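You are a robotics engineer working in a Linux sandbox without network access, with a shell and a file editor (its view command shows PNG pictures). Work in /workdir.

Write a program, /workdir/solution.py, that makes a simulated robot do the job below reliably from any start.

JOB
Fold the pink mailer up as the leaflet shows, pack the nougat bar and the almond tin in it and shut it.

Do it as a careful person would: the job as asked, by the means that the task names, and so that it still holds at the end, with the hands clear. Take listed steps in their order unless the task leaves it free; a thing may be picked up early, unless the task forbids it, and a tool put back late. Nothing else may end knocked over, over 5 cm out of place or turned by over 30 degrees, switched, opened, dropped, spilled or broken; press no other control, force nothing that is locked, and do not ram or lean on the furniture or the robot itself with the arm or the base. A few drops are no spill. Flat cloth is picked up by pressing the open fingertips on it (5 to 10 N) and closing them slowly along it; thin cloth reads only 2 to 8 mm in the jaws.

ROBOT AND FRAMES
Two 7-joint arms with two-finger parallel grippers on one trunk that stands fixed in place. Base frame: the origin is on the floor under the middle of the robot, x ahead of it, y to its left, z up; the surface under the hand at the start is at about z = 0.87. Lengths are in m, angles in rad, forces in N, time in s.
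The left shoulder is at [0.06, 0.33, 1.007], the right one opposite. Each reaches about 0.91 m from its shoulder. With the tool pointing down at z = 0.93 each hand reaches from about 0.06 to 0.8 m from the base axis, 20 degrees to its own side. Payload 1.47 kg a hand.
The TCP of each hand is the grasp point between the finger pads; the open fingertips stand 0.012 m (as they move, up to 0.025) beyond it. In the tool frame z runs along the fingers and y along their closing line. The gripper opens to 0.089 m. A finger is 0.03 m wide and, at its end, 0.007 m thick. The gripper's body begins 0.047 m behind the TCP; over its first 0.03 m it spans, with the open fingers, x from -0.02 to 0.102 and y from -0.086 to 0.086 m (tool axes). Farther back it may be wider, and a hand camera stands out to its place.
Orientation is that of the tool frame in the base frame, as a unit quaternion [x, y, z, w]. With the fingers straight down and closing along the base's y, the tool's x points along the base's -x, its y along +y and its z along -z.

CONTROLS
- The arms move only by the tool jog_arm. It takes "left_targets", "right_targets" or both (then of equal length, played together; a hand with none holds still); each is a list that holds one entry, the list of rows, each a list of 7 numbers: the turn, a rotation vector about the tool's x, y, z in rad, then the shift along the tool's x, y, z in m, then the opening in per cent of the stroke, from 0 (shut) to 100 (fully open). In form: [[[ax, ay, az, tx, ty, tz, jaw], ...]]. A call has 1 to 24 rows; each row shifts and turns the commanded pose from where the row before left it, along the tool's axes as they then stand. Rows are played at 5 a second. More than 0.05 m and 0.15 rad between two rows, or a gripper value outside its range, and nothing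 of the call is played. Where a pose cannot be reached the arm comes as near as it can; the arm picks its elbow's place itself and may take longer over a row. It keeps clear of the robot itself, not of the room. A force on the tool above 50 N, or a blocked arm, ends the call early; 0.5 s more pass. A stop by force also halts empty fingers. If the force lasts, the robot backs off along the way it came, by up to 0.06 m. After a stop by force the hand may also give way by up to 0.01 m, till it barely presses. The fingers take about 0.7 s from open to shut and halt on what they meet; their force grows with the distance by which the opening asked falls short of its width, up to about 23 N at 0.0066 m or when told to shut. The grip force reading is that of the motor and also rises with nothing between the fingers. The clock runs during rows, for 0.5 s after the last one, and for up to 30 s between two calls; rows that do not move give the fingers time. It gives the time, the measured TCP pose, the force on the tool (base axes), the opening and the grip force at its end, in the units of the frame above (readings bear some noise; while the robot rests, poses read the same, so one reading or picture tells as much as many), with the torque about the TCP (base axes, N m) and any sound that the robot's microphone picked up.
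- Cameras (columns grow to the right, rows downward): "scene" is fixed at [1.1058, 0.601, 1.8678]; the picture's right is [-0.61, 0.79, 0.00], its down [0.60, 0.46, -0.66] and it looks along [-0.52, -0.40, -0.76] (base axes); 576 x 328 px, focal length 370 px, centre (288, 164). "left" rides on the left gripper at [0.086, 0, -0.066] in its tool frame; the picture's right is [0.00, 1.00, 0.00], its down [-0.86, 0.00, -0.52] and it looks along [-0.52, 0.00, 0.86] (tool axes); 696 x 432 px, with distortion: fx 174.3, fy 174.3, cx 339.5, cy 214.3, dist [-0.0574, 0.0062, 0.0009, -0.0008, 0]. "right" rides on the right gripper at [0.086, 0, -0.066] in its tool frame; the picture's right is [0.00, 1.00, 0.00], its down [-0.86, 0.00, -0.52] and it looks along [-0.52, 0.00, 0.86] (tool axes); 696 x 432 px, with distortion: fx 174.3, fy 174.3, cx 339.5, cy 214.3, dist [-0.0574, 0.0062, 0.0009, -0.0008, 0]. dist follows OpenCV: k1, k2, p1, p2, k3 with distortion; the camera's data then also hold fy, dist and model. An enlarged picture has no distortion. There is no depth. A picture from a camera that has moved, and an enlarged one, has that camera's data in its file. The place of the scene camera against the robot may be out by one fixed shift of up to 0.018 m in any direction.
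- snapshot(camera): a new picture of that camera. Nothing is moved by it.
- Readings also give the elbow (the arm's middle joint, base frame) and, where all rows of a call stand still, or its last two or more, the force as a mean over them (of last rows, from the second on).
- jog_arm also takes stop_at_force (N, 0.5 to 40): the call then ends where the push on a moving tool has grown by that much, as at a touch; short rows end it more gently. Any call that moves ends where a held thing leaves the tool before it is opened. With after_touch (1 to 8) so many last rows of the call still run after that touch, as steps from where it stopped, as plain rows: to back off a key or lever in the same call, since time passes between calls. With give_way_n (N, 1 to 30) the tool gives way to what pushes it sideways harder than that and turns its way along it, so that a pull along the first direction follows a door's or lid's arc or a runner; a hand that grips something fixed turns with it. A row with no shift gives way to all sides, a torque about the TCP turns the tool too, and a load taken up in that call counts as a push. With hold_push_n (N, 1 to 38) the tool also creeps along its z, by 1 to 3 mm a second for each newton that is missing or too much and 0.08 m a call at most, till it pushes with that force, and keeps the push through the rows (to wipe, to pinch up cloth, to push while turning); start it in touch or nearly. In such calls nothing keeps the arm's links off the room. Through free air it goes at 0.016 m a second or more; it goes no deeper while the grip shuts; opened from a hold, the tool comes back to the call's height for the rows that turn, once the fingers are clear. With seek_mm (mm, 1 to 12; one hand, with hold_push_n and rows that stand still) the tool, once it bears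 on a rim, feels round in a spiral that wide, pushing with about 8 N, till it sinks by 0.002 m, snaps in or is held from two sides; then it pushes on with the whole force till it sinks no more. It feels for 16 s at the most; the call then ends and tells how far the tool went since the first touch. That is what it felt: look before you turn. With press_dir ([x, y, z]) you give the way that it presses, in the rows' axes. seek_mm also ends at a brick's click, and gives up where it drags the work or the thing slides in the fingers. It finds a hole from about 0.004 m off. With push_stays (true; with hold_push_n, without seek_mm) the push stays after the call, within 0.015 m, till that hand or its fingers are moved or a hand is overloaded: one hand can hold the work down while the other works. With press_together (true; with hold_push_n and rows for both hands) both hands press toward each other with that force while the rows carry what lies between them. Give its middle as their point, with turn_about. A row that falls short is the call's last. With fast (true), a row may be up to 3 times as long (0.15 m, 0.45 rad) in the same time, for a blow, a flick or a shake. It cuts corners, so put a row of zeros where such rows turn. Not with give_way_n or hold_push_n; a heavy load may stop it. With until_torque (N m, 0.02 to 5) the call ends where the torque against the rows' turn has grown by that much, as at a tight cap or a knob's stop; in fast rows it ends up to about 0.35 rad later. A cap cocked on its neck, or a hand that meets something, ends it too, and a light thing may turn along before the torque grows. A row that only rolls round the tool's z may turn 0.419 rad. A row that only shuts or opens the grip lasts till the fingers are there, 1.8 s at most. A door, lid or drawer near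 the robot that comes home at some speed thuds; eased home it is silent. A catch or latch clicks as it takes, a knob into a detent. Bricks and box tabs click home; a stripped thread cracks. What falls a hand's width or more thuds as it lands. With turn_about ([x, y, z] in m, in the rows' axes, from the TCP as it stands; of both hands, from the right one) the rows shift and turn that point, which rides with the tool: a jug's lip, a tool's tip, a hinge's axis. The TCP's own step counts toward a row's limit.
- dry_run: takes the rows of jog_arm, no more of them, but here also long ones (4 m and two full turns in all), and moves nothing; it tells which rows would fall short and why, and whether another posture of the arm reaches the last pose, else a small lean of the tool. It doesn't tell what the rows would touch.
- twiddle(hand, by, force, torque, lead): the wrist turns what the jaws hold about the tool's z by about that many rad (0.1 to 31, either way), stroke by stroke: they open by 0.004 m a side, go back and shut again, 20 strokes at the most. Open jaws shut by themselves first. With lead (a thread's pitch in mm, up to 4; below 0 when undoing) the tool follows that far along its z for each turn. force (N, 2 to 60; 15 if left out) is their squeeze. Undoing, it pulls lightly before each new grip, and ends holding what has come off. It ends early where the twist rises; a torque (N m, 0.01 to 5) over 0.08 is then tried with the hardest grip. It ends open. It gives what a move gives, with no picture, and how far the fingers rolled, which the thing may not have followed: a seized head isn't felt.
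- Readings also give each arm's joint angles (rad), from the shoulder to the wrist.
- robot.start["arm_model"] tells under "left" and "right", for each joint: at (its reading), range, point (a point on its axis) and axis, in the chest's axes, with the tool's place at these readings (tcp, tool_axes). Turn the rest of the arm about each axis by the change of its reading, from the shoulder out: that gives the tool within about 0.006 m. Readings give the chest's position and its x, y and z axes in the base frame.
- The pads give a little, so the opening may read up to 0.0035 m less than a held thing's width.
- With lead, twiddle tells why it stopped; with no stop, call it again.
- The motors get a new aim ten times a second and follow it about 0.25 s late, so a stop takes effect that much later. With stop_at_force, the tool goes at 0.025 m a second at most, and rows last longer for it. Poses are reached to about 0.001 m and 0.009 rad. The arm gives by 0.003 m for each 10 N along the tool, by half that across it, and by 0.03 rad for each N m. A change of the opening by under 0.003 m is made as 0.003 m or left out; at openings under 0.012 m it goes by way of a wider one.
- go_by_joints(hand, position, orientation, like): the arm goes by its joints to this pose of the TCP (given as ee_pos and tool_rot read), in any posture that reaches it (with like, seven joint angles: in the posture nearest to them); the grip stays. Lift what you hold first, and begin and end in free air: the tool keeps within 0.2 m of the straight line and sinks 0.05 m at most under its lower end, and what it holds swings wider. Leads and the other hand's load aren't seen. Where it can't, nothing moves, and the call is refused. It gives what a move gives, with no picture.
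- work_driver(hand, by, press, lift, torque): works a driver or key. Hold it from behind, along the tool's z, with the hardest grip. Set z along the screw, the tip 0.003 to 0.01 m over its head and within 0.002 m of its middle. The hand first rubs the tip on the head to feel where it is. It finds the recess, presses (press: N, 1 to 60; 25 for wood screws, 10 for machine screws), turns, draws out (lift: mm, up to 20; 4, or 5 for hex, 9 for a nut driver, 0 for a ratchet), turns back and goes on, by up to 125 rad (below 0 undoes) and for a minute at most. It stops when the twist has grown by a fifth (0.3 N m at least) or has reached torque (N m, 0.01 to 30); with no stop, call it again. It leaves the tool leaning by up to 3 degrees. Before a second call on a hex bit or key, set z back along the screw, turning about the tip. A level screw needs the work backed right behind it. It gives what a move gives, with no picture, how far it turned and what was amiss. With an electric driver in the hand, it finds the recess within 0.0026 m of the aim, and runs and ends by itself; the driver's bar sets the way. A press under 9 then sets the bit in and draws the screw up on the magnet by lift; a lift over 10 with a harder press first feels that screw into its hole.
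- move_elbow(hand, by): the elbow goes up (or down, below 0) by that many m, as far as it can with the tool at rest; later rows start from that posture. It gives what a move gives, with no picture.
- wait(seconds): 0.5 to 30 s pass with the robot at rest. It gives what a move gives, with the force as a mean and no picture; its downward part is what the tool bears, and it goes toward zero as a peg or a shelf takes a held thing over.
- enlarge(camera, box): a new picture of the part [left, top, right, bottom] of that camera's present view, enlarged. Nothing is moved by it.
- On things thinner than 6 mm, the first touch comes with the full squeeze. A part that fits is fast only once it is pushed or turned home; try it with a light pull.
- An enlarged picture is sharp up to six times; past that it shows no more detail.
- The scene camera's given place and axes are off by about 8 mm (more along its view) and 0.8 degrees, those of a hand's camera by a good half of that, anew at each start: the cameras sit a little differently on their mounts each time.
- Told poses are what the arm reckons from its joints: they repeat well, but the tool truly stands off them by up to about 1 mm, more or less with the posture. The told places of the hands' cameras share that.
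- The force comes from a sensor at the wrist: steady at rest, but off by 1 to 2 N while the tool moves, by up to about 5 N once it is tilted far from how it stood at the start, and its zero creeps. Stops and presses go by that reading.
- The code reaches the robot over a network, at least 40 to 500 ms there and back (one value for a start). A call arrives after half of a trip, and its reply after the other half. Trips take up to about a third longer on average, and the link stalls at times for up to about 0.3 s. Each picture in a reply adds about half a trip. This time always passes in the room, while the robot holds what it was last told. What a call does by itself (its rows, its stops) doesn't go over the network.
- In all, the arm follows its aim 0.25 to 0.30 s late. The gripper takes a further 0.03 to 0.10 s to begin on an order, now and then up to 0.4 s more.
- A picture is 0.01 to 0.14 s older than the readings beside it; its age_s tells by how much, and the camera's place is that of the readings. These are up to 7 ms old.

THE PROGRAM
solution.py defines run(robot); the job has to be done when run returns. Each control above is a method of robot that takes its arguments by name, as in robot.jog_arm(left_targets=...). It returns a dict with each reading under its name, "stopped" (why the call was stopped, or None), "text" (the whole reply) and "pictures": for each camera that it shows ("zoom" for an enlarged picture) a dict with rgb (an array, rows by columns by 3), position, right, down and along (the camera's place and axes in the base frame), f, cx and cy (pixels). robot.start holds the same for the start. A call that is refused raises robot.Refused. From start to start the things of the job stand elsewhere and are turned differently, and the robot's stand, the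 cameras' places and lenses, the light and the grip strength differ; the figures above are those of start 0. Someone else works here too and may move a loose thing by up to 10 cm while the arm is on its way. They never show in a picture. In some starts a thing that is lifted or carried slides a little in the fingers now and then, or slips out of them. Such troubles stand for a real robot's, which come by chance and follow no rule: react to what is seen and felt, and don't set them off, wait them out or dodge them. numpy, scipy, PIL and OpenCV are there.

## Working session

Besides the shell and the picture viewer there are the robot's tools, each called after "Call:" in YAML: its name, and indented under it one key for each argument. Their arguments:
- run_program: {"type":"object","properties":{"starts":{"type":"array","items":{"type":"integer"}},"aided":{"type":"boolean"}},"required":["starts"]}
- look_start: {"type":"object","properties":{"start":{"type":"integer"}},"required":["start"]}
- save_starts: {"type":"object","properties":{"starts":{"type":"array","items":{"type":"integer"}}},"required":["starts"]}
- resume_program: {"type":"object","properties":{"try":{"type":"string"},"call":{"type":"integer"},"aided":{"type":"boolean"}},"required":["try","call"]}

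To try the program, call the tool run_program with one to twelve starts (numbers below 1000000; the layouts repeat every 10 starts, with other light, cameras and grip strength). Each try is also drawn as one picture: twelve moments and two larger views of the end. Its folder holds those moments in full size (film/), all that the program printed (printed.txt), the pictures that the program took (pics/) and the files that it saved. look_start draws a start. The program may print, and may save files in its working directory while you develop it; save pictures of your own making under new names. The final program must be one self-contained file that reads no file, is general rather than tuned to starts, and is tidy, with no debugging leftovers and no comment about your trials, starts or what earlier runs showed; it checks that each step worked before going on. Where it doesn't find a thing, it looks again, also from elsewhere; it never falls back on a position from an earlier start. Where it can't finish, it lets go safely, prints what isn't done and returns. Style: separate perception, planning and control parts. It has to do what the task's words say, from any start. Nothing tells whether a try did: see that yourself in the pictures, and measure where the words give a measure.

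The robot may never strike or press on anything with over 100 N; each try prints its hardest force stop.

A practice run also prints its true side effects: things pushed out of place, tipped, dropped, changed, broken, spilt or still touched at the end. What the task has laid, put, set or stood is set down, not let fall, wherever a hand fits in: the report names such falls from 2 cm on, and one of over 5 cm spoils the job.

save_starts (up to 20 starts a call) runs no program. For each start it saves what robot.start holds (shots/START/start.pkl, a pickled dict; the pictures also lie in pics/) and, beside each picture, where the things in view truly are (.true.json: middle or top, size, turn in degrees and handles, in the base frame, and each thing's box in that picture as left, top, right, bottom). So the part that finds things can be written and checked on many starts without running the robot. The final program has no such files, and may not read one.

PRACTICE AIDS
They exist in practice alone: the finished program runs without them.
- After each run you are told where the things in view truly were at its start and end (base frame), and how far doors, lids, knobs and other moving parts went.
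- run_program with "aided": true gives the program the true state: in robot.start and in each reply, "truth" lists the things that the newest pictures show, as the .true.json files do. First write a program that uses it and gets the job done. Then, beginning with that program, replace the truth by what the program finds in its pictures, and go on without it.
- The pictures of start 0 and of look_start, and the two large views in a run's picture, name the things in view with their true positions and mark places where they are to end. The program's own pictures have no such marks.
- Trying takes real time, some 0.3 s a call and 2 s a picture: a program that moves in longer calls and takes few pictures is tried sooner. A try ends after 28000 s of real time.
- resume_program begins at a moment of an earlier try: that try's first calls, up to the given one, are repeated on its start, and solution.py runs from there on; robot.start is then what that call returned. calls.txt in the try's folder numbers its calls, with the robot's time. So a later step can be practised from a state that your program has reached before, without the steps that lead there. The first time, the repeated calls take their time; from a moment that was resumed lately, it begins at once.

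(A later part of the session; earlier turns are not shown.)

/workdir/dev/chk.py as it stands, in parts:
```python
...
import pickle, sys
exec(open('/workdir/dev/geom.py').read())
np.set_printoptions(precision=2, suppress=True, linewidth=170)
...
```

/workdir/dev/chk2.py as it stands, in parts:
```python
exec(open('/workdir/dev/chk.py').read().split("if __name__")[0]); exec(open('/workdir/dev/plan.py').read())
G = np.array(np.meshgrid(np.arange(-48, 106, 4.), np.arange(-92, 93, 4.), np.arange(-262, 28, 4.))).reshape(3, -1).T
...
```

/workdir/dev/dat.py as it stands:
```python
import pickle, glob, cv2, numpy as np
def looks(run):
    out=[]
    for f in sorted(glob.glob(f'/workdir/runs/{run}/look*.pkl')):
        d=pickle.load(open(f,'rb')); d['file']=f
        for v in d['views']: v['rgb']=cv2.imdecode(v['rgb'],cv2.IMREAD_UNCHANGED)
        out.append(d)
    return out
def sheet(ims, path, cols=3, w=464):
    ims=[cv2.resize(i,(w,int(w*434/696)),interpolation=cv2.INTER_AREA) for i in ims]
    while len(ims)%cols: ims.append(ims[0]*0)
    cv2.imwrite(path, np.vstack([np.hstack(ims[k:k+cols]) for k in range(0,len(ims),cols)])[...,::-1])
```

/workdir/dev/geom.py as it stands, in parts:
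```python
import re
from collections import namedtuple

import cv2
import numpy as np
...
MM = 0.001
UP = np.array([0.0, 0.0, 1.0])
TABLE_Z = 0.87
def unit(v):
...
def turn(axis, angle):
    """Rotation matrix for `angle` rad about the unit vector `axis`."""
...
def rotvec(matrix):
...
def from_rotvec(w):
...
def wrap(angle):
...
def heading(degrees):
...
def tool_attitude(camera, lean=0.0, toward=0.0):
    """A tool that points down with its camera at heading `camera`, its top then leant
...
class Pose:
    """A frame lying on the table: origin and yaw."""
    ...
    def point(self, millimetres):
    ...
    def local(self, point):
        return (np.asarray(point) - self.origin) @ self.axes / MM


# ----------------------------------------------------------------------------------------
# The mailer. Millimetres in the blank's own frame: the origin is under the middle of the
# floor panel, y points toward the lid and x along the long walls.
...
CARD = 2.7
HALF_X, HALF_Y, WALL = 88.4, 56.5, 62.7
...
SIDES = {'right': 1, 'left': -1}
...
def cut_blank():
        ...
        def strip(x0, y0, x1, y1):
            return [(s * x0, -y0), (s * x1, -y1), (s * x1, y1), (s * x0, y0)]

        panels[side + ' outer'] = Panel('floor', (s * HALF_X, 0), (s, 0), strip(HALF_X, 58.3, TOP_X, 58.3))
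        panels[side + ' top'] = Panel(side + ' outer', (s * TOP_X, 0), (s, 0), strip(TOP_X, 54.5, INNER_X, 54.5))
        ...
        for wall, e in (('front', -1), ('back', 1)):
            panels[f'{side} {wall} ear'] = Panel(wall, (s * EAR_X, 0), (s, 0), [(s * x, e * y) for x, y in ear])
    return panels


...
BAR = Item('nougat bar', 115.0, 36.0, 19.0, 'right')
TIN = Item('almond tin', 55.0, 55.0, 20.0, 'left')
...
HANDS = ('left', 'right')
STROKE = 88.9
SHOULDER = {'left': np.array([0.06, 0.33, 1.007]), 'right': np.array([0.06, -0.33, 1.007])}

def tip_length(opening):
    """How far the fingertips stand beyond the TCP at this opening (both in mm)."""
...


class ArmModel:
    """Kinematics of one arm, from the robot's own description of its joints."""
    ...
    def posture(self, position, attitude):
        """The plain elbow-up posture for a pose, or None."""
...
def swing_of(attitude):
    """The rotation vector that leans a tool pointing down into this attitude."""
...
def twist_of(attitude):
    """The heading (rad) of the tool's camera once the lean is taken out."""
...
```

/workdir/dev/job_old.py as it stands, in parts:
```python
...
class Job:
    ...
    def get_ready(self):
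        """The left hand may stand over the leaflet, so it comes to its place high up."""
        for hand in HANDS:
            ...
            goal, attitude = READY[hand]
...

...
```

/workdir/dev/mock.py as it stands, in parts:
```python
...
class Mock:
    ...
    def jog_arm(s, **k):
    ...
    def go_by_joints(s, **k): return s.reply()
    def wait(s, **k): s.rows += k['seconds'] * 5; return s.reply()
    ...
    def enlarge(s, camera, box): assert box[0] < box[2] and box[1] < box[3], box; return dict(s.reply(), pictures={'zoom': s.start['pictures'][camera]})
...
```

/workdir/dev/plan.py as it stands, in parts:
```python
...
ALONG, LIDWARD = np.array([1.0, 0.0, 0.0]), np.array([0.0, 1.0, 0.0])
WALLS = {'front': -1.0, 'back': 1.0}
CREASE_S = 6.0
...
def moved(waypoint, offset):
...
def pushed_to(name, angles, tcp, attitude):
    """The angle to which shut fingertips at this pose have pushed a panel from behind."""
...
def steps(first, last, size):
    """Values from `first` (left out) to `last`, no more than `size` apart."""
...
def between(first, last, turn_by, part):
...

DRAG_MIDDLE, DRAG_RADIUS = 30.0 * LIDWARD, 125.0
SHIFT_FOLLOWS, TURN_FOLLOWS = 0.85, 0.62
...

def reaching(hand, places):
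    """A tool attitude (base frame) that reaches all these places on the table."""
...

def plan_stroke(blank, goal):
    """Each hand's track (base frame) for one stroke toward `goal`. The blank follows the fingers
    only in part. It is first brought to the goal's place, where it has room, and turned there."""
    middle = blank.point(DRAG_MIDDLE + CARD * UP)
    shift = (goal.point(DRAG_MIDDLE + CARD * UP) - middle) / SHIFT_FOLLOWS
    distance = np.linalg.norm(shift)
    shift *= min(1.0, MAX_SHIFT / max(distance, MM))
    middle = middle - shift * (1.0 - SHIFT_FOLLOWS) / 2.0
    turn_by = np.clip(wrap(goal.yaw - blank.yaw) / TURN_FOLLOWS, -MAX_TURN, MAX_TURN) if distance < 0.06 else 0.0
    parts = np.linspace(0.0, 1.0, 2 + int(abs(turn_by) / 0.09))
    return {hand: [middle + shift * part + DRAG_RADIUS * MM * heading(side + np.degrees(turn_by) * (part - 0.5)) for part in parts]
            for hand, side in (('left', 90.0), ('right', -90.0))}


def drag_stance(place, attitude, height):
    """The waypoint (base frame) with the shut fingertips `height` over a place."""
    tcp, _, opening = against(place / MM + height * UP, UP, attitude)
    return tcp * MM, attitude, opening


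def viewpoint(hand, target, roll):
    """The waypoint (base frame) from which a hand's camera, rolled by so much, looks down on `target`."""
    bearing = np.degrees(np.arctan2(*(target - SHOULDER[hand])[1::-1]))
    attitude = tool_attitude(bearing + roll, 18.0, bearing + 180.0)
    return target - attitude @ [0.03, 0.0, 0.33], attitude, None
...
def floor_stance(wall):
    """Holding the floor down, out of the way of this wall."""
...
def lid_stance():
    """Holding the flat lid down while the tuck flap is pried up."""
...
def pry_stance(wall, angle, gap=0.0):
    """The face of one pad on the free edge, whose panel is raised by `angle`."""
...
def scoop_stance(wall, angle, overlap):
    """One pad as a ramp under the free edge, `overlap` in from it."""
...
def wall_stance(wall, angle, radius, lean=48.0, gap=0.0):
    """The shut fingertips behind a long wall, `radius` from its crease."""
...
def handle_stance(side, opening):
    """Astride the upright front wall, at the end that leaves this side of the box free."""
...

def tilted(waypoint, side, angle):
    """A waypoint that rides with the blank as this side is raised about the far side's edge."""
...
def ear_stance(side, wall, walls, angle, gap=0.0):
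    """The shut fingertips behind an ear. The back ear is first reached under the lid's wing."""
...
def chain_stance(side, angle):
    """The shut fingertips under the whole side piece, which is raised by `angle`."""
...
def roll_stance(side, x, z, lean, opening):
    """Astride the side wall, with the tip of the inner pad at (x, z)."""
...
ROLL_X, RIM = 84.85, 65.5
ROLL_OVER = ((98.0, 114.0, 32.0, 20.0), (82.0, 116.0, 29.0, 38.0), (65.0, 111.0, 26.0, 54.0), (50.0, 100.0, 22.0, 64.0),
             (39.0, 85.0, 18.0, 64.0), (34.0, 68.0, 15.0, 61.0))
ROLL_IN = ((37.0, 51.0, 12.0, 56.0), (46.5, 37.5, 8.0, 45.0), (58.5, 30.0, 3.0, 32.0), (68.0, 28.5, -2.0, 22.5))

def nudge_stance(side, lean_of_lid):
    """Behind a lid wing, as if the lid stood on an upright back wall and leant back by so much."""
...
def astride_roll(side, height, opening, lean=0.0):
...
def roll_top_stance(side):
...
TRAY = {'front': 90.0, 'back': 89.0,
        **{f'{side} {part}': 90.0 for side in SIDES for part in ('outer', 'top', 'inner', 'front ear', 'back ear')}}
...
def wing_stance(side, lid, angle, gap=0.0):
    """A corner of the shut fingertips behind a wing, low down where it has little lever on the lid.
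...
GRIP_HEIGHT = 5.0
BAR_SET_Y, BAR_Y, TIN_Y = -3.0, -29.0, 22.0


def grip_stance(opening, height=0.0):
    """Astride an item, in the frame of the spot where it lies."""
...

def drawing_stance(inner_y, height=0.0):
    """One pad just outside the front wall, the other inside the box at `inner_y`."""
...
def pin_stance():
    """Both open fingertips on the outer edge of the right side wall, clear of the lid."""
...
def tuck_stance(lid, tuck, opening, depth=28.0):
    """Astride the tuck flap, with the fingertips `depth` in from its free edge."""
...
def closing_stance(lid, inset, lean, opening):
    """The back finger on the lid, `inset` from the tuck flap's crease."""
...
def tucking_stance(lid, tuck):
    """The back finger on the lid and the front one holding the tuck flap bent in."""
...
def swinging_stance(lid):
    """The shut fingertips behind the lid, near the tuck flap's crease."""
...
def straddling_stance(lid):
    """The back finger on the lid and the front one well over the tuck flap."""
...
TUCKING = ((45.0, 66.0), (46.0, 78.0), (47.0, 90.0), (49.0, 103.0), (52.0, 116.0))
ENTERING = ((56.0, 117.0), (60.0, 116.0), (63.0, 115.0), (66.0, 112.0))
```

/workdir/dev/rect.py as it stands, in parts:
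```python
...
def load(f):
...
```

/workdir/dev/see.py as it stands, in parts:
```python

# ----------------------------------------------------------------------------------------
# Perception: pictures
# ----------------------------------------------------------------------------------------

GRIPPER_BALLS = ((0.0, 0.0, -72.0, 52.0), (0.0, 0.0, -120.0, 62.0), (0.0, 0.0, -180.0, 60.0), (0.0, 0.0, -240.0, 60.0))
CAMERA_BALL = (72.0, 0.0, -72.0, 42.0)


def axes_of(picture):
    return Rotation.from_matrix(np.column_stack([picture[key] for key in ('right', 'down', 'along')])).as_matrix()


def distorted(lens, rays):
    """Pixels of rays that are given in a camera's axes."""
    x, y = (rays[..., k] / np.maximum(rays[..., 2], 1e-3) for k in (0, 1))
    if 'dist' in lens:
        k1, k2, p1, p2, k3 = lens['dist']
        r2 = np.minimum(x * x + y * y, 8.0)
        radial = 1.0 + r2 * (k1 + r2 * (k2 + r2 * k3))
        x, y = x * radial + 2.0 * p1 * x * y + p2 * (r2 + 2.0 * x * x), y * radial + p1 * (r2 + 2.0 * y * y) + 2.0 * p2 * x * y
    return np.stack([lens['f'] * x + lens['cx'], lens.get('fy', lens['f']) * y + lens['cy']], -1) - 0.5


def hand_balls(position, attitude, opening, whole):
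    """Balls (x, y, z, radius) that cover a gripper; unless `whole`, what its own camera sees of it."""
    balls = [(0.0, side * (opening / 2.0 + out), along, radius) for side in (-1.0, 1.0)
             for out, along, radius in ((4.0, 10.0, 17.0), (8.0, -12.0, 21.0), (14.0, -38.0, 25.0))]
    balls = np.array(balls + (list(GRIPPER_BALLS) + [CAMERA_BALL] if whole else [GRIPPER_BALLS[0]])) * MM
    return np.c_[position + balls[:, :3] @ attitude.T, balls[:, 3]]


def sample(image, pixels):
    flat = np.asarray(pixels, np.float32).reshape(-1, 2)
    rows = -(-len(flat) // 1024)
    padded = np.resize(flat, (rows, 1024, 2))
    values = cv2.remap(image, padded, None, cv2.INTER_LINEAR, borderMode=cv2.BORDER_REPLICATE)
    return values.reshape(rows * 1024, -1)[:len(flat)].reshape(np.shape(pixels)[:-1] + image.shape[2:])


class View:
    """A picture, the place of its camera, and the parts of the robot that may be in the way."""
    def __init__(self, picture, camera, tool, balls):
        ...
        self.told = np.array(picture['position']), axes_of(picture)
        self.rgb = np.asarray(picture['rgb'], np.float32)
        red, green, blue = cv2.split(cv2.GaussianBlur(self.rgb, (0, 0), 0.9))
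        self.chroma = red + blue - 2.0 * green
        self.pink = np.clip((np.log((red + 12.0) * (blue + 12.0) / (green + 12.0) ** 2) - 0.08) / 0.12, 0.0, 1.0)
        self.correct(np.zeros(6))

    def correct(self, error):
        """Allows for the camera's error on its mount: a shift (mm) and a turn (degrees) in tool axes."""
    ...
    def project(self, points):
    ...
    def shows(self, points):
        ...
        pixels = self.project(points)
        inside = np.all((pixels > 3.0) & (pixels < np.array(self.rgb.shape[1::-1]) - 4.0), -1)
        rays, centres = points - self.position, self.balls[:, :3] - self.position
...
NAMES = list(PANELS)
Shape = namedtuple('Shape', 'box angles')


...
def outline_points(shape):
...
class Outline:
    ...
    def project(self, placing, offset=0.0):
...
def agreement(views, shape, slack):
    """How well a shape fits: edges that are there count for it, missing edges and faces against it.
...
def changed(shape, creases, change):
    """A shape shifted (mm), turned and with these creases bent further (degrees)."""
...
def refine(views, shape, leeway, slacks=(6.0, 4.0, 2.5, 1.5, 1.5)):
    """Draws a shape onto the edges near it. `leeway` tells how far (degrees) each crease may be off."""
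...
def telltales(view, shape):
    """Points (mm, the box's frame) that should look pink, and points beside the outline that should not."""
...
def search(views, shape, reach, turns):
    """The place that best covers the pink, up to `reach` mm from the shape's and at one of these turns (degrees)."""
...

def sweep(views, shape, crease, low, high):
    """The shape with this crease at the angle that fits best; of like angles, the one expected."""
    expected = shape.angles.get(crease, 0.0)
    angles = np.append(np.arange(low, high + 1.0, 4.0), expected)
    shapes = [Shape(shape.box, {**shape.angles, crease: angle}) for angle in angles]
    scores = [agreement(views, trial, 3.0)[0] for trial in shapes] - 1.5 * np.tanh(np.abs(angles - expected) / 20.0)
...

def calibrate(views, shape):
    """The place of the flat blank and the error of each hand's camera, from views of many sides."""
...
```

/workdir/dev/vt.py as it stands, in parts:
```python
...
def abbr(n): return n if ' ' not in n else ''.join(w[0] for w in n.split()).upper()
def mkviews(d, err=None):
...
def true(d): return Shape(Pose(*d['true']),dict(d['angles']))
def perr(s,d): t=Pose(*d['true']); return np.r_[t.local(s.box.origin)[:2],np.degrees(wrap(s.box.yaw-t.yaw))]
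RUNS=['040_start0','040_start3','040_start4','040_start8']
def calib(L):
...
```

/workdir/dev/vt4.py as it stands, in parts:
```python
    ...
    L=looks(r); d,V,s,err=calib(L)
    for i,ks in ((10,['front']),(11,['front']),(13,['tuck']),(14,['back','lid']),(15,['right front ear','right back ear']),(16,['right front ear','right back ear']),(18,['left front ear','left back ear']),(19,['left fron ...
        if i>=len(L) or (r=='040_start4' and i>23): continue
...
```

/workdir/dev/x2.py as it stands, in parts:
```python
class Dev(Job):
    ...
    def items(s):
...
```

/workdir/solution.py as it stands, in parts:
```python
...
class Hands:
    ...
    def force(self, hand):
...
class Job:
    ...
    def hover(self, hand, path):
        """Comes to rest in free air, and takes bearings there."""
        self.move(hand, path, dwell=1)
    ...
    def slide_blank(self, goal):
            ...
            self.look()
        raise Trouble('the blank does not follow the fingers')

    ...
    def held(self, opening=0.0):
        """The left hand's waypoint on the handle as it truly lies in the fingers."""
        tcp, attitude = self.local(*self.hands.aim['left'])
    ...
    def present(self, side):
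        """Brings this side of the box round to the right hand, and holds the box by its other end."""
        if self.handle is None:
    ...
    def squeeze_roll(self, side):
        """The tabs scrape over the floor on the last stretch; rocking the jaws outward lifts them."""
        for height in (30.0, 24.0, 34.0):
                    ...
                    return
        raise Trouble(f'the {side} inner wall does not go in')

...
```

View /tmp/a.png

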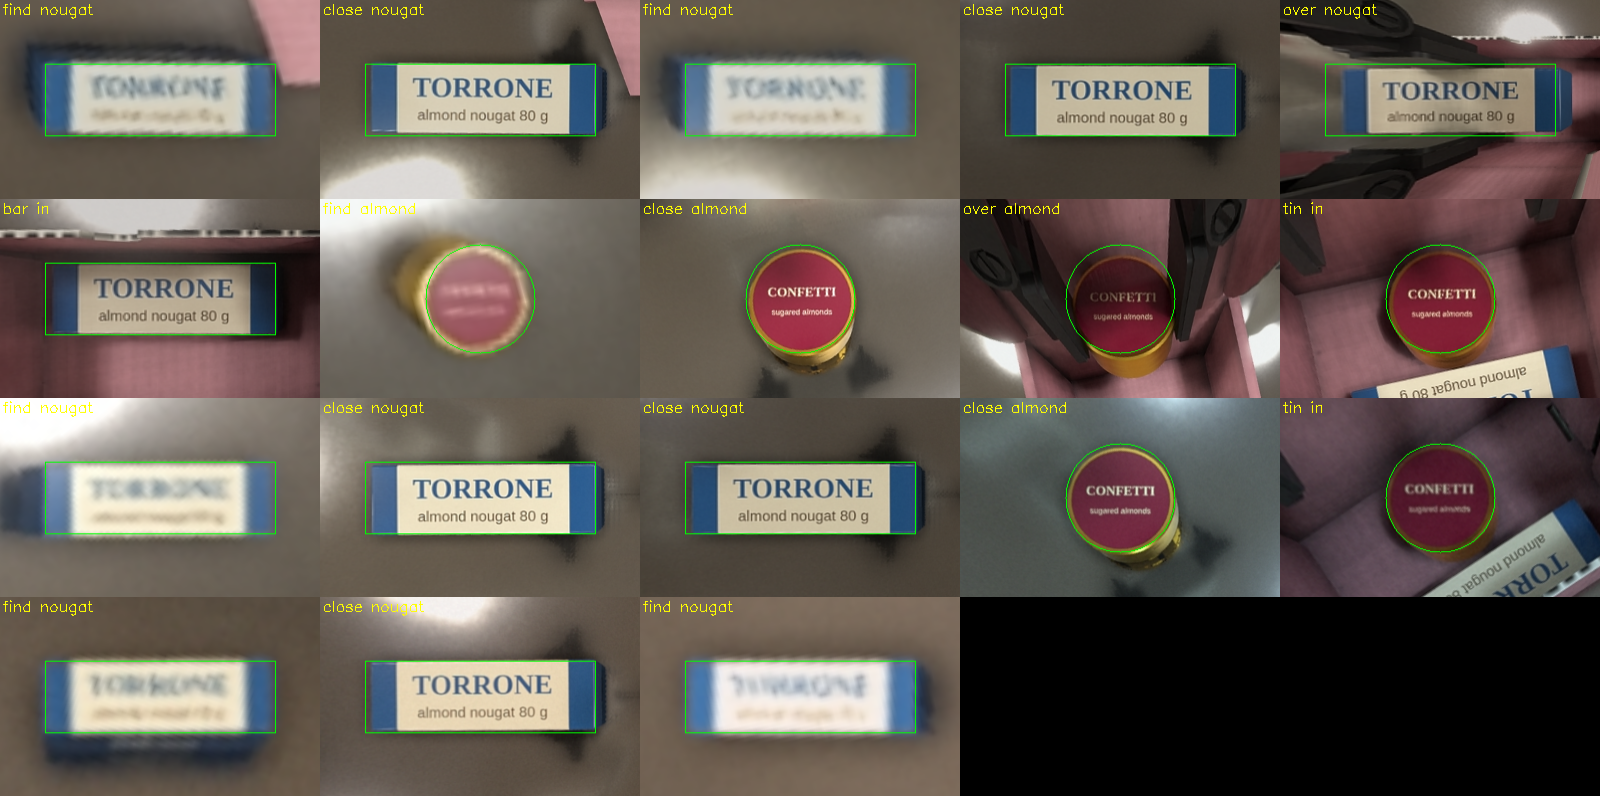

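```bash
cd /workdir/dev; python3 - <<'E'
s=open('see.py').read()
s=s.replace('''        self.rgb = np.asarray(picture['rgb'], np.float32)
        red, green, blue = cv2.split(cv2.GaussianBlur(self.rgb, (0, 0), 0.9))
        self.chroma = red + blue - 2.0 * green
        self.pink = np.clip((np.log((red + 12.0) * (blue + 12.0) / (green + 12.0) ** 2) - 0.08) / 0.12, 0.0, 1.0)
''','''        red, green, blue = cv2.split(cv2.GaussianBlur(np.asarray(picture['rgb'], np.float32), (0, 0), 0.9) + 12.0)
        self.chroma = red + blue - 2.0 * green
        self.magenta, self.blue, self.light = np.log(red * blue / green ** 2), np.log(blue / red), np.log(red + green)
        self.pink = np.clip((self.magenta - 0.08) / 0.12, 0.0, 1.0)
''').replace("np.array(self.rgb.shape[1::-1])","np.array(self.pink.shape[::-1])")
s+='''

# ----------------------------------------------------------------------------------------
# Perception: the bar and the tin, by the print on their tops
# ----------------------------------------------------------------------------------------


def square(half, step):
    line = np.arange(-int(half / step), int(half / step) + 1) * step
    return np.meshgrid(line, line)


def patch_mean(image, patch):
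    return cv2.filter2D(image, -1, (patch / patch.sum()).astype(np.float32), borderType=cv2.BORDER_REPLICATE)


def bar_likeness(view, pixels, step):
    """A light label between two blue ends."""
    x, y = square(58.0, step)
    blue, light = np.clip(sample(view.blue, pixels) / 0.4 - 0.4, 0.0, 1.0), sample(view.light, pixels)
    label, flanks = ((np.abs(x) < 43.0) & rows for rows in (np.abs(y) < 17.0, np.abs(np.abs(y) - 20.5) < 3.5))
    ends = [(np.abs(x - side * 49.5) < 6.5) & (np.abs(y) < 17.0) for side in (-1.0, 1.0)]
    contrast = sum(np.tanh(patch_mean(light, label) - patch_mean(light, other)) for other in (flanks, ends[0] | ends[1]))
    return (np.minimum(*(patch_mean(blue, end) for end in ends)) - patch_mean(blue, label)) * (0.7 + 0.3 * contrast)


def tin_likeness(view, pixels, step):
    """A red disc that stands out from what is round it on all sides."""
    x, y = square(34.0, step)
    red, radius, bearing = np.clip(sample(view.magenta, pixels), -0.3, 1.5), np.hypot(x, y), np.arctan2(y, x)
    sectors = [np.cos(bearing - middle) > 0.7 for middle in np.arange(6) * np.pi / 3.0]
    rim = np.abs(radius - 25.0 - 1.5 * step) < 1.5 * step + 0.5
    steps_down = [patch_mean(red, (radius < 24.5) & (radius > 14.0) & sector) - patch_mean(red, rim & sector) for sector in sectors]
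    return np.minimum(1.5 * np.min(steps_down, 0), np.mean(steps_down, 0))


LIKENESS = {BAR: bar_likeness, TIN: tin_likeness}


def spot_item(item, views, near, reach, step, turns, blur=0):
    """Where an item lies, up to `reach` mm from `near` and at one of these turns from it, and how like
    it that is in the view that doubts it most. The views may disagree by `blur` steps."""
    x, y = square(reach + item.length / 2.0, step)
    best = None, -np.inf
    for angle in turns if item is BAR else [0.0]:
        frame = Pose(*near.origin, near.yaw + np.radians(angle))
        points = frame.point(np.stack([x, y, np.full_like(x, item.height)], -1))
        maps = [LIKENESS[item](view, view.project(points), step) for view in views]
        others = [cv2.dilate(likeness, np.ones((2 * blur + 1,) * 2)) + 0.01 * maps[0] for likeness in maps[1:]]
        likeness = np.where(np.hypot(x, y) <= reach, np.min([maps[0]] + others, 0), -np.inf)
        at = np.unravel_index(likeness.argmax(), likeness.shape)
        if likeness[at] > best[1]:
            best = Pose(*frame.point([x[at], y[at], 0.0]), frame.yaw), likeness[at]
    return best
'''
open('see.py','w').write(s)
E
cat > vt6.py <<'E'
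exec(open('vt.py').read())
import pickle,json
def rep(tag,item,res,t,tm):
    p=Pose(*t['centre'][:2],0,np.radians(t['yaw'])); e=p.local(res[0].origin)[:2]
    print(tag,item.name[-3:],e,f'{np.degrees(wrap(2*(res[0].yaw-p.yaw))/2) if item is BAR else 0:.1f} like {res[1]:.2f} {tm:.1f}s',end=' | ')
AREA=Pose(.6,0,TABLE_Z,0)
for r in RUNS+['040_start1']:
    L=looks(r)
    err=calib(L)[3] if r in RUNS else None
    for i,d in enumerate(L):
        g=d['tag']
        if g=='survey':
            V=mkviews(d)
            for item,k in ((BAR,2),(TIN,1)):
                for vs in ([V[k]],[V[k],V[0]]):
                    t=time.time(); res=spot_item(item,vs,Pose(.6,(-.3,.3)[item is TIN],TABLE_Z,0),330,4.,np.arange(0,180,8.),5); rep(g,item,res,d['known'][item.name],time.time()-t)
            print()
        elif g not in ('look','calibrate') and 'over' not in g:
            item=TIN if 'tin' in g else BAR; V=mkviews(d,err); k=d['known'][item.name]; z=k['centre'][2]-item.height/2000
            t=time.time(); res=spot_item(item,V,Pose(k['centre'][0]+.03,k['centre'][1]-.02,z,.3),120,4.,np.arange(0,180,8.)); rep(g,item,res,k,time.time()-t)
            t=time.time(); res=spot_item(item,V,res[0],10,1.,np.arange(-8,8.1,1.)); rep('',item,res,k,time.time()-t); print()
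for i in range(20):
    s=pickle.load(open(f'../shots/{i}/start.pkl','rb')); T=json.load(open(f'../shots/{i}/pics/000_scene.true.json')); T=T if isinstance(T,list) else T['things']
    v=View(s['pictures']['scene'],'scene',np.eye(3),np.zeros((0,4)))
    for item in (BAR,TIN):
        t=time.time(); res=spot_item(item,[v],Pose(.6,(-.3,.3)[item is TIN],TABLE_Z,0),330,4.,np.arange(0,180,8.)); rep(i,item,res,next(x for x in T if x['name']==item.name),time.time()-t)
    print()
E
python3 vt6.py
```

```text
survey bar [-5.2  0.4] -3.0 like 0.62 0.3s | survey bar [-1.2  0.2] -3.0 like 0.20 0.5s | survey tin [-6.9 -5.7] 0.0 like 0.39 0.0s | survey tin [-3.  -4.8] 0.0 like 0.17 0.0s | 
find nougat bar bar [0.5 3.4] 6.2 like 0.56 0.1s |  bar [0.4 1.4] -0.8 like 0.80 0.2s | 
close nougat bar bar [-2.4  1.6] -1.8 like 0.69 0.1s |  bar [0.6 0.5] -0.8 like 1.01 0.2s | 
find nougat bar bar [-3.7  4.2] -6.8 like 0.44 0.1s |  bar [-2.8  1.1] -1.8 like 0.64 0.2s | 
close nougat bar bar [-1.1 -1.3] 1.2 like 0.72 0.1s |  bar [ 0.9 -0.3] 0.2 like 1.10 0.2s | 
bar in bar [-0.4 -0.7] -2.8 like 0.60 0.1s |  bar [ 1.6 -0.7] 0.2 like 0.81 0.2s | 
find almond tin tin [-4.1 -0.9] 0.0 like 0.40 0.0s |  tin [-3.2 -0.4] 0.0 like 0.39 0.0s | 
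close almond tin tin [ 1.4 -2.4] 0.0 like 1.12 0.0s |  tin [ 0.9 -1.5] 0.0 like 1.33 0.0s | 
tin in tin [ 1.  -2.6] 0.0 like 0.99 0.0s |  tin [ 1.  -2.6] 0.0 like 1.23 0.0s | 
survey bar [2.1 6.6] 0.0 like 0.67 0.2s | survey bar [0.8 1.6] -8.0 like 0.29 0.5s | survey tin [ 0. -2.] 0.0 like 0.60 0.0s | survey tin [ 0. -2.] 0.0 like 0.60 0.0s | 
find nougat bar bar [-1.2 -2. ] 1.2 like 0.58 0.1s |  bar [-0.1 -0. ] -0.8 like 0.84 0.2s | 
close nougat bar bar [-1.3  2. ] 1.2 like 1.00 0.1s |  bar [-1.3  2. ] 0.2 like 1.11 0.2s | 
survey bar [-0.8 -3.7] 0.0 like 0.36 0.2s | survey bar [ -0.8 -15.7] 0.0 like 0.00 0.5s | survey tin [5.8 0.2] 0.0 like 0.61 0.0s | survey tin [0.3 1.4] 0.0 like 0.35 0.0s | 
find nougat bar bar [-1.2  3.8] 9.2 like 0.30 0.1s |  bar [-2.1 -1.2] 1.2 like 0.50 0.2s | 
close nougat bar bar [0.5 0.2] 1.2 like 0.78 0.1s |  bar [ 1.5 -0.8] 0.2 like 0.98 0.2s | 
find nougat bar bar [-1.2  2.7] 1.2 like 0.54 0.1s |  bar [-1.2  1.7] 0.2 like 0.71 0.2s | 
close nougat bar bar [-1.1 -1.3] 1.2 like 0.72 0.1s |  bar [ 0.9 -0.3] 0.2 like 1.08 0.2s | 
bar in bar [ 2.2 -0.4] -3.8 like 0.41 0.1s |  bar [ 2.2 -1.4] 0.2 like 0.48 0.2s | 
find almond tin tin [-0.9  0.8] 0.0 like 0.59 0.0s |  tin [-2.2 -0.7] 0.0 like 0.56 0.0s | 
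close almond tin tin [ 2.1 -1.7] 0.0 like 0.98 0.0s |  tin [-0.  -1.2] 0.0 like 1.19 0.0s | 
tin in tin [-0.5  1.2] 0.0 like 0.94 0.0s |  tin [-0.1  0.2] 0.0 like 1.15 0.0s | 
survey bar [-0.  -8.6] -5.0 like 0.61 0.2s | survey bar [-0.1 -9.2] -13.0 like 0.02 0.5s | survey tin [-7.9 -4.1] 0.0 like 0.76 0.0s | survey tin [-7.9 -4.1] 0.0 like 0.60 0.0s | 
find nougat bar bar [-1.5 -4.4] 4.2 like 0.63 0.1s |  bar [-0.6 -0.4] 2.2 like 0.83 0.2s | 
close nougat bar bar [-0.6  3.8] -3.8 like 0.71 0.1s |  bar [0.5 0.8] 1.2 like 1.06 0.2s | 
survey bar [-1.1  2.1] 7.0 like 0.31 0.2s | survey bar [-1.1  2.1] 7.0 like 0.31 0.5s | survey tin [-4.  1.] 0.0 like 0.16 0.0s | survey tin [-4.  1.] 0.0 like 0.16 0.0s | 
find nougat bar bar [-1.3  0. ] 0.2 like 0.36 0.1s |  bar [-1.3  0. ] 0.2 like 0.44 0.2s | 
close nougat bar bar [-5.3  0. ] 0.2 like 0.70 0.1s |  bar [-4.3  2. ] 0.2 like 0.99 0.2s | 
0 bar [19.9 19.1] -3.0 like 0.23 0.2s | 0 tin [18.  28.8] 0.0 like 0.91 0.0s | 
1 bar [-8.3 -6.2] -1.0 like 0.52 0.2s | 1 tin [13.9  0.5] 0.0 like 0.65 0.0s | 
2 bar [-23.9 -14.9] -6.0 like 0.07 0.2s | 2 tin [29.1 -0.5] 0.0 like 0.77 0.0s | 
3 bar [ -9.9 -21.4] 0.0 like 0.28 0.2s | 3 tin [-8.  2.] 0.0 like 0.67 0.0s | 
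4 bar [-44.8   0.3] 0.0 like 0.39 0.2s | 4 tin [-32.9   8.4] 0.0 like 0.46 0.0s | 
5 bar [ 14.8 -18.7] -27.0 like 0.09 0.2s | 5 tin [-9. -0.] 0.0 like 0.97 0.0s | 
6 bar [20.5  0.5] -5.0 like 0.60 0.2s | 6 tin [  4.4 -22.6] 0.0 like 0.58 0.0s | 
7 bar [14.5  9.1] -7.0 like 0.51 0.2s | 7 tin [-11.8  -2.2] 0.0 like 0.87 0.0s | 
8 bar [11.3  4.6] -13.0 like 0.02 0.2s | 8 tin [-7.9 -4.1] 0.0 like 0.60 0.0s | 
9 bar [ 16.4 -13.1] 0.0 like 0.41 0.2s | 9 tin [ -6. -25.] 0.0 like 0.67 0.0s | 
10 bar [3. 4.] -3.0 like 0.07 0.2s | 10 tin [ 9.9 10.5] 0.0 like 0.91 0.0s | 
11 bar [3.3 7.4] -17.0 like 0.28 0.2s | 11 tin [ 3.1 -2.8] 0.0 like 0.77 0.0s | 
12 bar [-9.9 -6.3] 2.0 like 0.00 0.2s | 12 tin [11.2  9.1] 0.0 like 0.63 0.0s | 
13 bar [  6.1 -21.4] 0.0 like 0.63 0.2s | 13 tin [36.  2.] 0.0 like 0.55 0.0s | 
14 bar [-22.5  -0.5] -8.0 like 0.02 0.2s | 14 tin [-16.3   4.9] 0.0 like 0.41 0.0s | 
15 bar [ -9.1 -20.4] -3.0 like 0.57 0.2s | 15 tin [-21.  12.] 0.0 like 0.61 0.0s | 
16 bar [10.2 -9.6] 3.0 like 0.47 0.2s | 16 tin [  5.2 -26.5] 0.0 like 0.62 0.0s | 
17 bar [12.7 -4.2] 1.0 like 0.69 0.2s | 17 tin [-15.  -10.6] 0.0 like 0.59 0.0s | 
18 bar [16.3 -6. ] -5.0 like 0.59 0.2s | 18 tin [-29.1  21.2] 0.0 like 0.58 0.0s | 
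19 bar [-148.6 -398.5] -16.0 like 0.00 0.2s | 19 tin [-10. -37.] 0.0 like 0.37 0.0s | 
```

```bash
cd /workdir/dev; python3 - <<'E'
s=open('see.py').read()
s=s.replace("np.clip(sample(view.blue, pixels) / 0.4 - 0.4, 0.0, 1.0)","np.clip((sample(view.blue, pixels) - np.median(view.blue)) / 0.6, 0.0, 1.0)")
s=s.replace('''def spot_item(item, views, near, reach, step, turns, blur=0):
    """Where an item lies, up to `reach` mm from `near` and at one of these turns from it, and how like
    it that is in the view that doubts it most. The views may disagree by `blur` steps."""''','''def spot_item(item, view, near, reach, step, turns):
    """What is most like an item, up to `reach` mm from `near` and at one of these turns from it, and how like."""''')
s=s.replace('''        maps = [LIKENESS[item](view, view.project(points), step) for view in views]
        others = [cv2.dilate(likeness, np.ones((2 * blur + 1,) * 2)) + 0.01 * maps[0] for likeness in maps[1:]]
        likeness = np.where(np.hypot(x, y) <= reach, np.min([maps[0]] + others, 0), -np.inf)
''','''        likeness = np.where(np.hypot(x, y) <= reach, LIKENESS[item](view, view.project(points), step), -np.inf)
''')
open('see.py','w').write(s)
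E
cat > vt6.py <<'E'
exec(open('vt.py').read())
import pickle,json
def peaks(item,v,t,c=None):
    x,y=square(400,4.); tr=fa=-9
    for a in (np.arange(0,180,8.) if item is BAR else [0]):
        f=Pose(*(c if c is not None else (.6,(-.3,.3)[item is TIN])),t['centre'][2]-item.height/2000,np.radians(a)); P=f.point(np.stack([x,y,x*0+item.height],-1)); m=LIKENESS[item](v,v.project(P),4.)
        near=np.linalg.norm(P[...,:2]-t['centre'][:2],axis=-1)<.06; ok=np.hypot(x,y)<(330 if c is None else 110)
        tr=max(tr,m[near].max()); fa=max(fa,m[~near&ok].max())
    return f'{item.name[-3:]} {tr:.2f}/{fa:.2f}'
for r in RUNS+['040_start1']:
    L=looks(r); o=[]
    for i,d in enumerate(L):
        g=d['tag']
        if g=='survey':
            V=mkviews(d); o+=[peaks(item,V[k],d['known'][item.name]) for item,k in ((BAR,2),(TIN,1))]
        elif g not in ('look','calibrate') and 'over' not in g:
            item=TIN if 'tin' in g else BAR; k=d['known'][item.name]; o+=[g[:5]+' '+peaks(item,mkviews(d)[0],k,None if 'find' in g else k['centre'][:2])]
    print(r,' | '.join(o))
o=[]
for i in range(20):
    s=pickle.load(open(f'../shots/{i}/start.pkl','rb')); T=json.load(open(f'../shots/{i}/pics/000_scene.true.json')); T=T if isinstance(T,list) else T['things']
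    v=View(s['pictures']['scene'],'scene',np.eye(3),np.zeros((0,4)))
    o+=[peaks(item,v,next(x for x in T if x['name']==item.name)) for item in (BAR,TIN)]
print(' | '.join(o))
L=looks('040_start1'); L2=looks('040_start3'); sheet([v['rgb'] for v in L[0]['views'][1:]]+[v['rgb'] for v in L2[0]['views'][1:]],'/tmp/a.png',2,696)
E
python3 vt6.py
```

```text
040_start0 bar 0.63/0.05 | tin 0.39/0.13 | find  bar 0.63/0.06 | close bar 0.55/0.14 | find  bar 0.55/0.13 | close bar 0.76/0.13 | bar i bar 0.59/0.12 | find  tin 0.37/0.13 | close tin 1.09/0.02 | tin i tin 0.85/0.10
040_start3 bar 0.55/0.09 | tin 0.60/0.13 | find  bar 0.61/0.09 | close bar 0.98/0.18
040_start4 bar 0.55/0.13 | tin 0.61/0.05 | find  bar 0.55/0.13 | close bar 0.67/0.19 | find  bar 0.63/0.16 | close bar 0.74/0.12 | bar i bar 0.72/0.11 | find  tin 0.59/0.04 | close tin 1.02/0.01 | tin i tin 0.99/0.08
040_start8 bar 0.64/0.14 | tin 0.76/0.05 | find  bar 0.65/0.14 | close bar 0.90/0.12
040_start1 bar 0.38/0.09 | tin 0.16/0.06 | find  bar 0.45/0.10 | close bar 0.58/0.20
bar 0.53/0.05 | tin 0.91/0.06 | bar 0.58/0.04 | tin 0.65/0.05 | bar 0.47/0.09 | tin 0.77/0.14 | bar 0.42/0.06 | tin 0.67/0.14 | bar 0.58/0.05 | tin 0.46/0.09 | bar 0.20/0.08 | tin 0.97/0.05 | bar 0.60/0.06 | tin 0.58/0.12 | bar 0.55/0.11 | tin 0.87/0.08 | bar 0.32/0.11 | tin 0.60/0.14 | bar 0.44/0.04 | tin 0.67/0.15 | bar 0.41/0.09 | tin 0.91/0.07 | bar 0.41/0.05 | tin 0.77/0.09 | bar 0.36/0.10 | tin 0.63/0.16 | bar 0.66/0.08 | tin 0.55/0.08 | bar 0.22/0.11 | tin 0.41/0.08 | bar 0.66/0.08 | tin 0.61/0.07 | bar 0.59/0.08 | tin 0.62/0.07 | bar 0.64/0.05 | tin 0.59/0.05 | bar 0.55/0.06 | tin 0.58/0.06 | bar 0.01/0.06 | tin 0.37/0.08
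```

View /tmp/a.png

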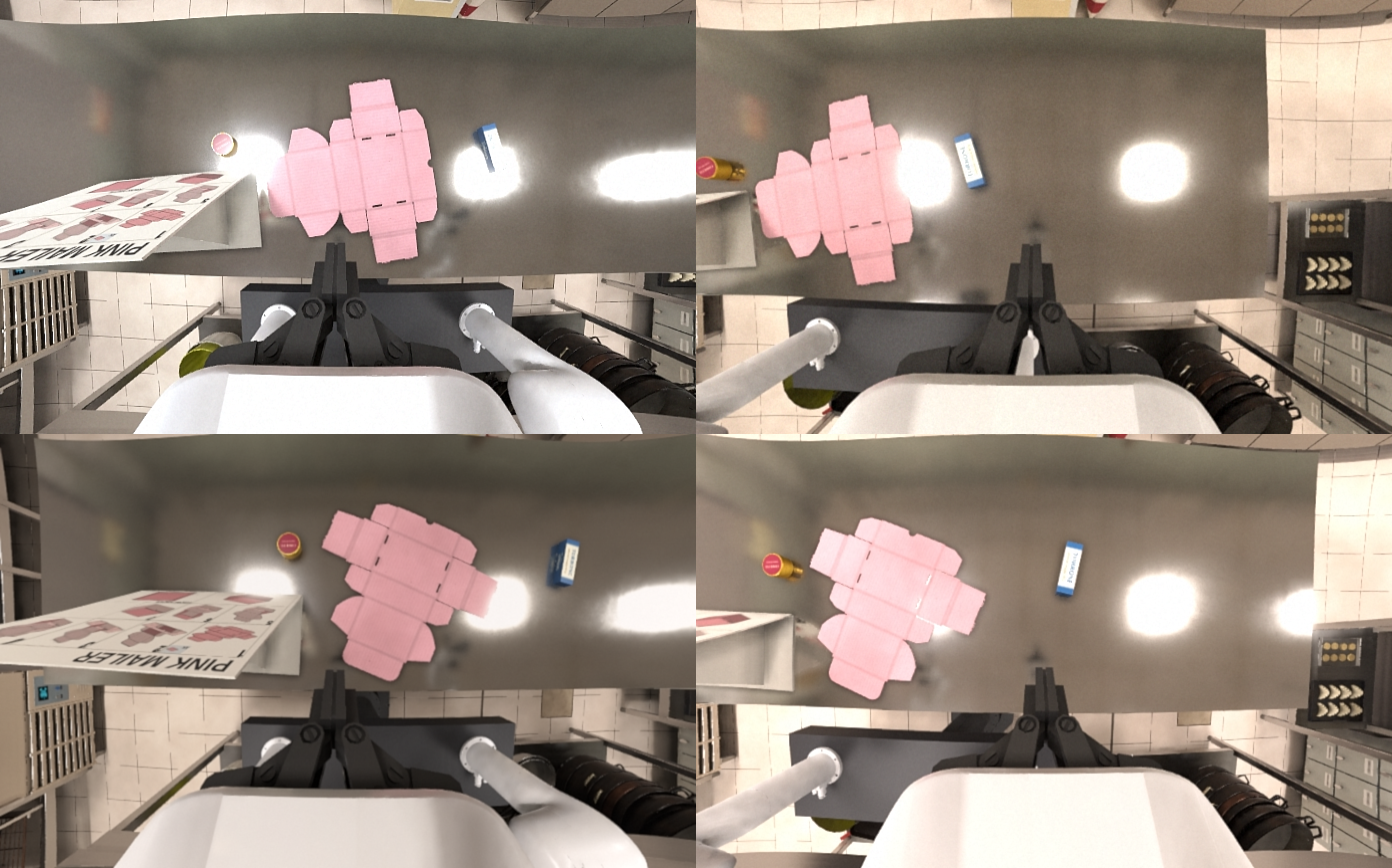

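```bash
cd /workdir/dev; cp job.py job_040.py; python3 - <<'E'
s=open('see.py').read()
s=s.replace('''def sweep(views, shape, crease, low, high):
    """The shape with this crease at the angle that fits best; of like angles, the one expected."""
    expected = shape.angles.get(crease, 0.0)
    angles = np.append(np.arange(low, high + 1.0, 4.0), expected)
''','''def coverage(views, shape):
    """The share of a shape's telltales that look as they should, less the share that do not."""
    votes = [sign * sample(view.votes(), view.project(shape.box.point(points)))
             for view in views for sign, points in zip((1.0, -1.0), telltales(view, shape)) if len(points)]
    return np.concatenate(votes + [np.zeros(4)]).mean()


def sweep(views, shape, crease, low, high):
    """The shape with this crease at the angle that fits best; of like angles, the one expected."""
    expected = shape.angles.get(crease, 0.0)
    angles = np.append(np.arange(low, high + 1.0, 4.0), expected)
''')
s=s.replace('''def calibrate(views''','''def fit_mailer(views, shape, outcomes, swept, locked):
    """The mailer as the views show it. It was last seen as `shape`, and may since have been moved or have
    come to one of the `outcomes`; the creases in `swept` may stand at any angle, those `locked` are known."""
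    def settled(trial):
        return refine(views, trial, {name: LEEWAY.get(name, 5.0) for name in trial.angles if name not in locked})

    def best(trials):
        scores = [agreement(views, trial, 2.5)[0] for trial in trials]
        return trials[int(np.argmax(np.array(scores) - 1.5 * np.arange(len(scores))))]

    def with_lid(trial):
        lid = trial.angles.get('lid')
        return trial if lid is None else sweep(views, trial, 'lid', lid - 28.0, lid + 28.0)

    guesses = [{**shape.angles, **outcome} for outcome in [*outcomes, {}]]
    first = Shape(shape.box, guesses[0])
    elsewhere = search(views, first, 120.0, np.arange(-40.0, 41.0, 8.0))
    places = [first] if elsewhere.box.is_near(first.box, 11.0, 5.0) else [first, elsewhere]
    box = best([settled(with_lid(place)) for place in places]).box
    shape = best([settled(with_lid(Shape(box, angles))) for angles in guesses])
    for crease in swept:
        shape = sweep(views, shape, crease, -60.0 if crease == 'lid' else -44.0, 116.0)
    return settled(shape)


def calibrate(views''')
s=s.replace("Shape = namedtuple('Shape', 'box angles')\n","LEEWAY = {'back': 3.0, 'lid': 8.0, 'tuck': 2.0}\nShape = namedtuple('Shape', 'box angles')\n")
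s+='''

def best_sighting(item, views, near, reach):
    """Where the views show an item, up to `reach` mm from `near`, or None."""
    for view in views:
        rough, _ = spot_item(item, view, near, reach, 4.0, np.arange(0.0, 180.0, 8.0))
        spot, likeness = spot_item(item, view, rough, 10.0, 1.0, np.arange(-8.0, 8.1, 1.0))
        if likeness > 0.3:
            return spot
    return None


class Eyes:
    """Takes the pictures, and allows for how the hands' cameras sit on their mounts."""

    def __init__(self, robot, hands):
        self.robot, self.hands = robot, hands
        self.lenses = {hand: robot.start['pictures'][hand] for hand in HANDS}
        self.errors = {camera: np.zeros(6) for camera in (*HANDS, 'scene')}
        self.mounts = {}
        for hand, picture in self.lenses.items():
            position, attitude = hands.pose(hand)
            self.mounts[hand] = (np.array(picture['position']) - position) @ attitude, attitude.T @ axes_of(picture)

    def view(self, picture, camera):
        balls = np.vstack([hand_balls(*self.hands.pose(hand), self.hands.opening(hand), hand != camera) for hand in HANDS])
        view = View(picture, camera, self.hands.pose(camera)[1] if camera in HANDS else np.eye(3), balls)
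        view.correct(self.errors[camera])
        return view

    def snapshot(self, camera):
        return self.view(self.robot.snapshot(camera=camera)['pictures'][camera], camera)

    def photograph(self, hand, points):
        """An enlarged picture that holds these points."""
        position, attitude = self.hands.pose(hand)
        offset, axes = self.mounts[hand]
        pixels = distorted(self.lenses[hand], ((points - position) @ attitude - offset) @ axes)
        height, width = self.lenses[hand]['rgb'].shape[:2]
        left, top = np.clip(pixels.min(0) - 16.0, 0.0, [width - 60, height - 60])
        right, bottom = np.clip(pixels.max(0) + 16.0, [left + 59, top + 59], [width, height])
        return self.view(self.robot.enlarge(camera=hand, box=[int(left), int(top), int(right), int(bottom)])['pictures']['zoom'], hand)
'''
open('see.py','w').write(s)

s=open('geom.py').read()
s=s.replace('''        return (np.asarray(point) - self.origin) @ self.axes / MM
''','''        return (np.asarray(point) - self.origin) @ self.axes / MM

    def is_near(self, other, millimetres, degrees):
        return np.linalg.norm(self.local(other.origin)) < millimetres and abs(wrap(other.yaw - self.yaw)) < np.radians(degrees)
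''')
s=s.replace('''def tip_length(opening):''','''def bearing_of(hand, point):
    """The heading (rad) from a hand's shoulder to a point."""
    x, y, _ = point - SHOULDER[hand]
    return np.arctan2(y, x)


def tip_length(opening):''')
open('geom.py','w').write(s)

s=open('plan.py').read()
a=s.index("DRAG_MIDDLE, DRAG_RADIUS"); b=s.index("def reaching")
s=s[:a]+'''BLANK_MIDDLE, DRAG_RADIUS = 45.0 * LIDWARD, 125.0
DRAG_LINES = ((np.zeros(3), 0.0), (BLANK_MIDDLE, 90.0))
SHIFT_FOLLOWS, TURN_FOLLOWS = 0.85, 0.62
MAX_SHIFT, MAX_TURN, MAX_SKEW = 0.17, 95.0, 55.0


'''+s[b:]
a=s.index("def plan_stroke"); b=s.index("def drag_stance")
s=s[:a]+'''def plan_stroke(blank, goal):
    """Each hand's track (base frame) for one stroke toward `goal`. The blank is first brought to the goal's
    place, where it has room, and turned there. It follows the fingers only in part, so they stand on two
    opposite arms of its cross, where they meet no slit as they creep; and they stay nearly abreast."""
    far = np.linalg.norm(goal.point(BLANK_MIDDLE) - blank.point(BLANK_MIDDLE)) > 0.06
    wanted = 0.0 if far else np.clip(np.degrees(wrap(goal.yaw - blank.yaw)) / TURN_FOLLOWS, -MAX_TURN, MAX_TURN)
    for turn_by in wanted * np.linspace(1.0, 0.0, 11):
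        lead = np.degrees(blank.yaw) + turn_by * TURN_FOLLOWS / 2.0
        skew, pivot = min((((lead + line) % 180.0 - 90.0, pivot) for pivot, line in DRAG_LINES), key=lambda entry: abs(entry[0]))
        if abs(skew) + abs(turn_by) / 2.0 <= MAX_SKEW:
            break
    turned = Pose(*blank.origin, blank.yaw + np.radians(turn_by * TURN_FOLLOWS))
    middle = blank.point(pivot + CARD * UP)
    shift = (goal.point(BLANK_MIDDLE + CARD * UP) - turned.axes @ (BLANK_MIDDLE - pivot) * MM - middle) / SHIFT_FOLLOWS
    shift *= min(1.0, MAX_SHIFT / max(np.linalg.norm(shift), MM))
    middle = middle - shift * (1.0 - SHIFT_FOLLOWS) / 2.0
    parts = np.linspace(0.0, 1.0, 2 + int(abs(turn_by) / 5.0))
    return {hand: [middle + shift * part + DRAG_RADIUS * MM * heading(side + skew + turn_by * (part - 0.5)) for part in parts]
            for hand, side in (('left', 90.0), ('right', -90.0))}


'''+s[b:]
s=s.replace("    bearing = np.degrees(np.arctan2(*(target - SHOULDER[hand])[1::-1]))\n","    bearing = np.degrees(bearing_of(hand, target))\n")
s=s.replace("ROLL_IN = (","ROLL_AGAIN = ((105.0, 84.0, 38.0, 66.0), (80.0, 78.0, 36.0, 66.0), (58.0, 78.0, 28.0, 66.0), (34.0, 68.0, 15.0, 61.0))\nROLL_IN = (")
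open('plan.py','w').write(s)
E
cat > ctl.py <<'E'


# ----------------------------------------------------------------------------------------
# Control: moving the hands
# ----------------------------------------------------------------------------------------

ROW_S = 0.2
MAX_ROWS = 24
STAY = (None, None, None)
TOUCHED, LOST, SHORT = 'changed by as much', 'left the tool', 'out of reach'


class Trouble(Exception):
    """A step did not go as it should."""


class Hands:
    """Plays tool paths on the robot and keeps track of what each hand was last told."""

    def __init__(self, robot):
        self.robot = robot
        self.reading = robot.start
        self.clicks = 0
        self.models = {hand: ArmModel(robot.start, hand) for hand in HANDS}
        self.aim = {hand: self.pose(hand) for hand in HANDS}
        self.jaw = {hand: min(STROKE, self.opening(hand)) for hand in HANDS}

    def pose(self, hand):
        return (np.array(self.reading[hand + '_ee_pos'], float),
                Rotation.from_quat(self.reading[hand + '_tool_rot']).as_matrix())

    def opening(self, hand):
        return self.reading[hand + '_opening'] / MM

    def joints(self, hand):
        return np.array(self.reading[hand + '_joint angles'], float)

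    def rest(self, seconds):
        self.reading = self.robot.wait(seconds=seconds)

    def take_bearings(self, hand):
        """Go on from where the hand truly is."""
        self.aim[hand] = self.pose(hand)

    def shifted(self, hand, offset):
        """A waypoint `offset` (mm, base axes) from the hand's aim."""
        return self.aim[hand][0] + np.asarray(offset, float) * MM, None, None

    def ease_off(self, hand, offset):
        """Leaves a contact by `offset` (mm, base axes) and takes fresh bearings in free air."""
        self.move(hand, [self.shifted(hand, offset)], speed=0.06, dwell=1, roughly=True)
        self.take_bearings(hand)

    def spaced(self, hand, path, speed, spin):
        """One waypoint for each row along `path`, a list of (position, attitude, opening) in
        which None stands for "as before"."""
        marks = [(*self.aim[hand], self.jaw[hand])]
        for waypoint in path:
            position, attitude, jaw = marks[-1]
            goal, goal_attitude, goal_jaw = (old if new is None else new for old, new in zip(marks[-1], waypoint))
            swing, twist = swing_of(attitude), twist_of(attitude)
            more_swing = swing_of(goal_attitude) - swing
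            more_twist = self.roll_between(hand, (position, attitude), (goal, goal_attitude))
            count = int(np.ceil(max(1.0, np.linalg.norm(goal - position) / (speed * ROW_S),
                                    (np.linalg.norm(more_swing) + abs(more_twist)) / (spin * ROW_S)) - 1e-6))
            for part in np.arange(1, count + 1) / count:
                turned = from_rotvec(swing + more_swing * part) @ tool_attitude(np.degrees(twist + more_twist * part))
                marks.append((position + (goal - position) * part, turned, jaw + (goal_jaw - jaw) * part))
        return marks[1:]

    def rows(self, hand, marks):
        rows = []
        for (position, attitude, *_), (goal, goal_attitude, jaw) in zip([self.aim[hand]] + marks, marks):
            row = *rotvec(attitude.T @ goal_attitude), *(attitude.T @ (goal - position)), np.clip(100.0 * jaw / STROKE, 0.0, 100.0)
            rows.append([float(value) if abs(value) > 1e-9 else 0.0 for value in row])
        return rows

    @staticmethod
    def roll_between(hand, first, second):
        """The roll from one pose to another that does not wind the last joint past its stop."""
        short = wrap(twist_of(second[1]) - twist_of(first[1]))
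        if abs(short) < 0.6:
            return short

        def unwound(position, attitude):
            bearing = bearing_of(hand, position - 0.25 * attitude[:, 2])
            return bearing + wrap(twist_of(attitude) - bearing)

        return unwound(*second) - unwound(*first)

    def move(self, hand, path, **options):
        """Moves one hand along a path; tells whether a touch that was asked for ended it."""
        return self.move_together({hand: path}, **options)

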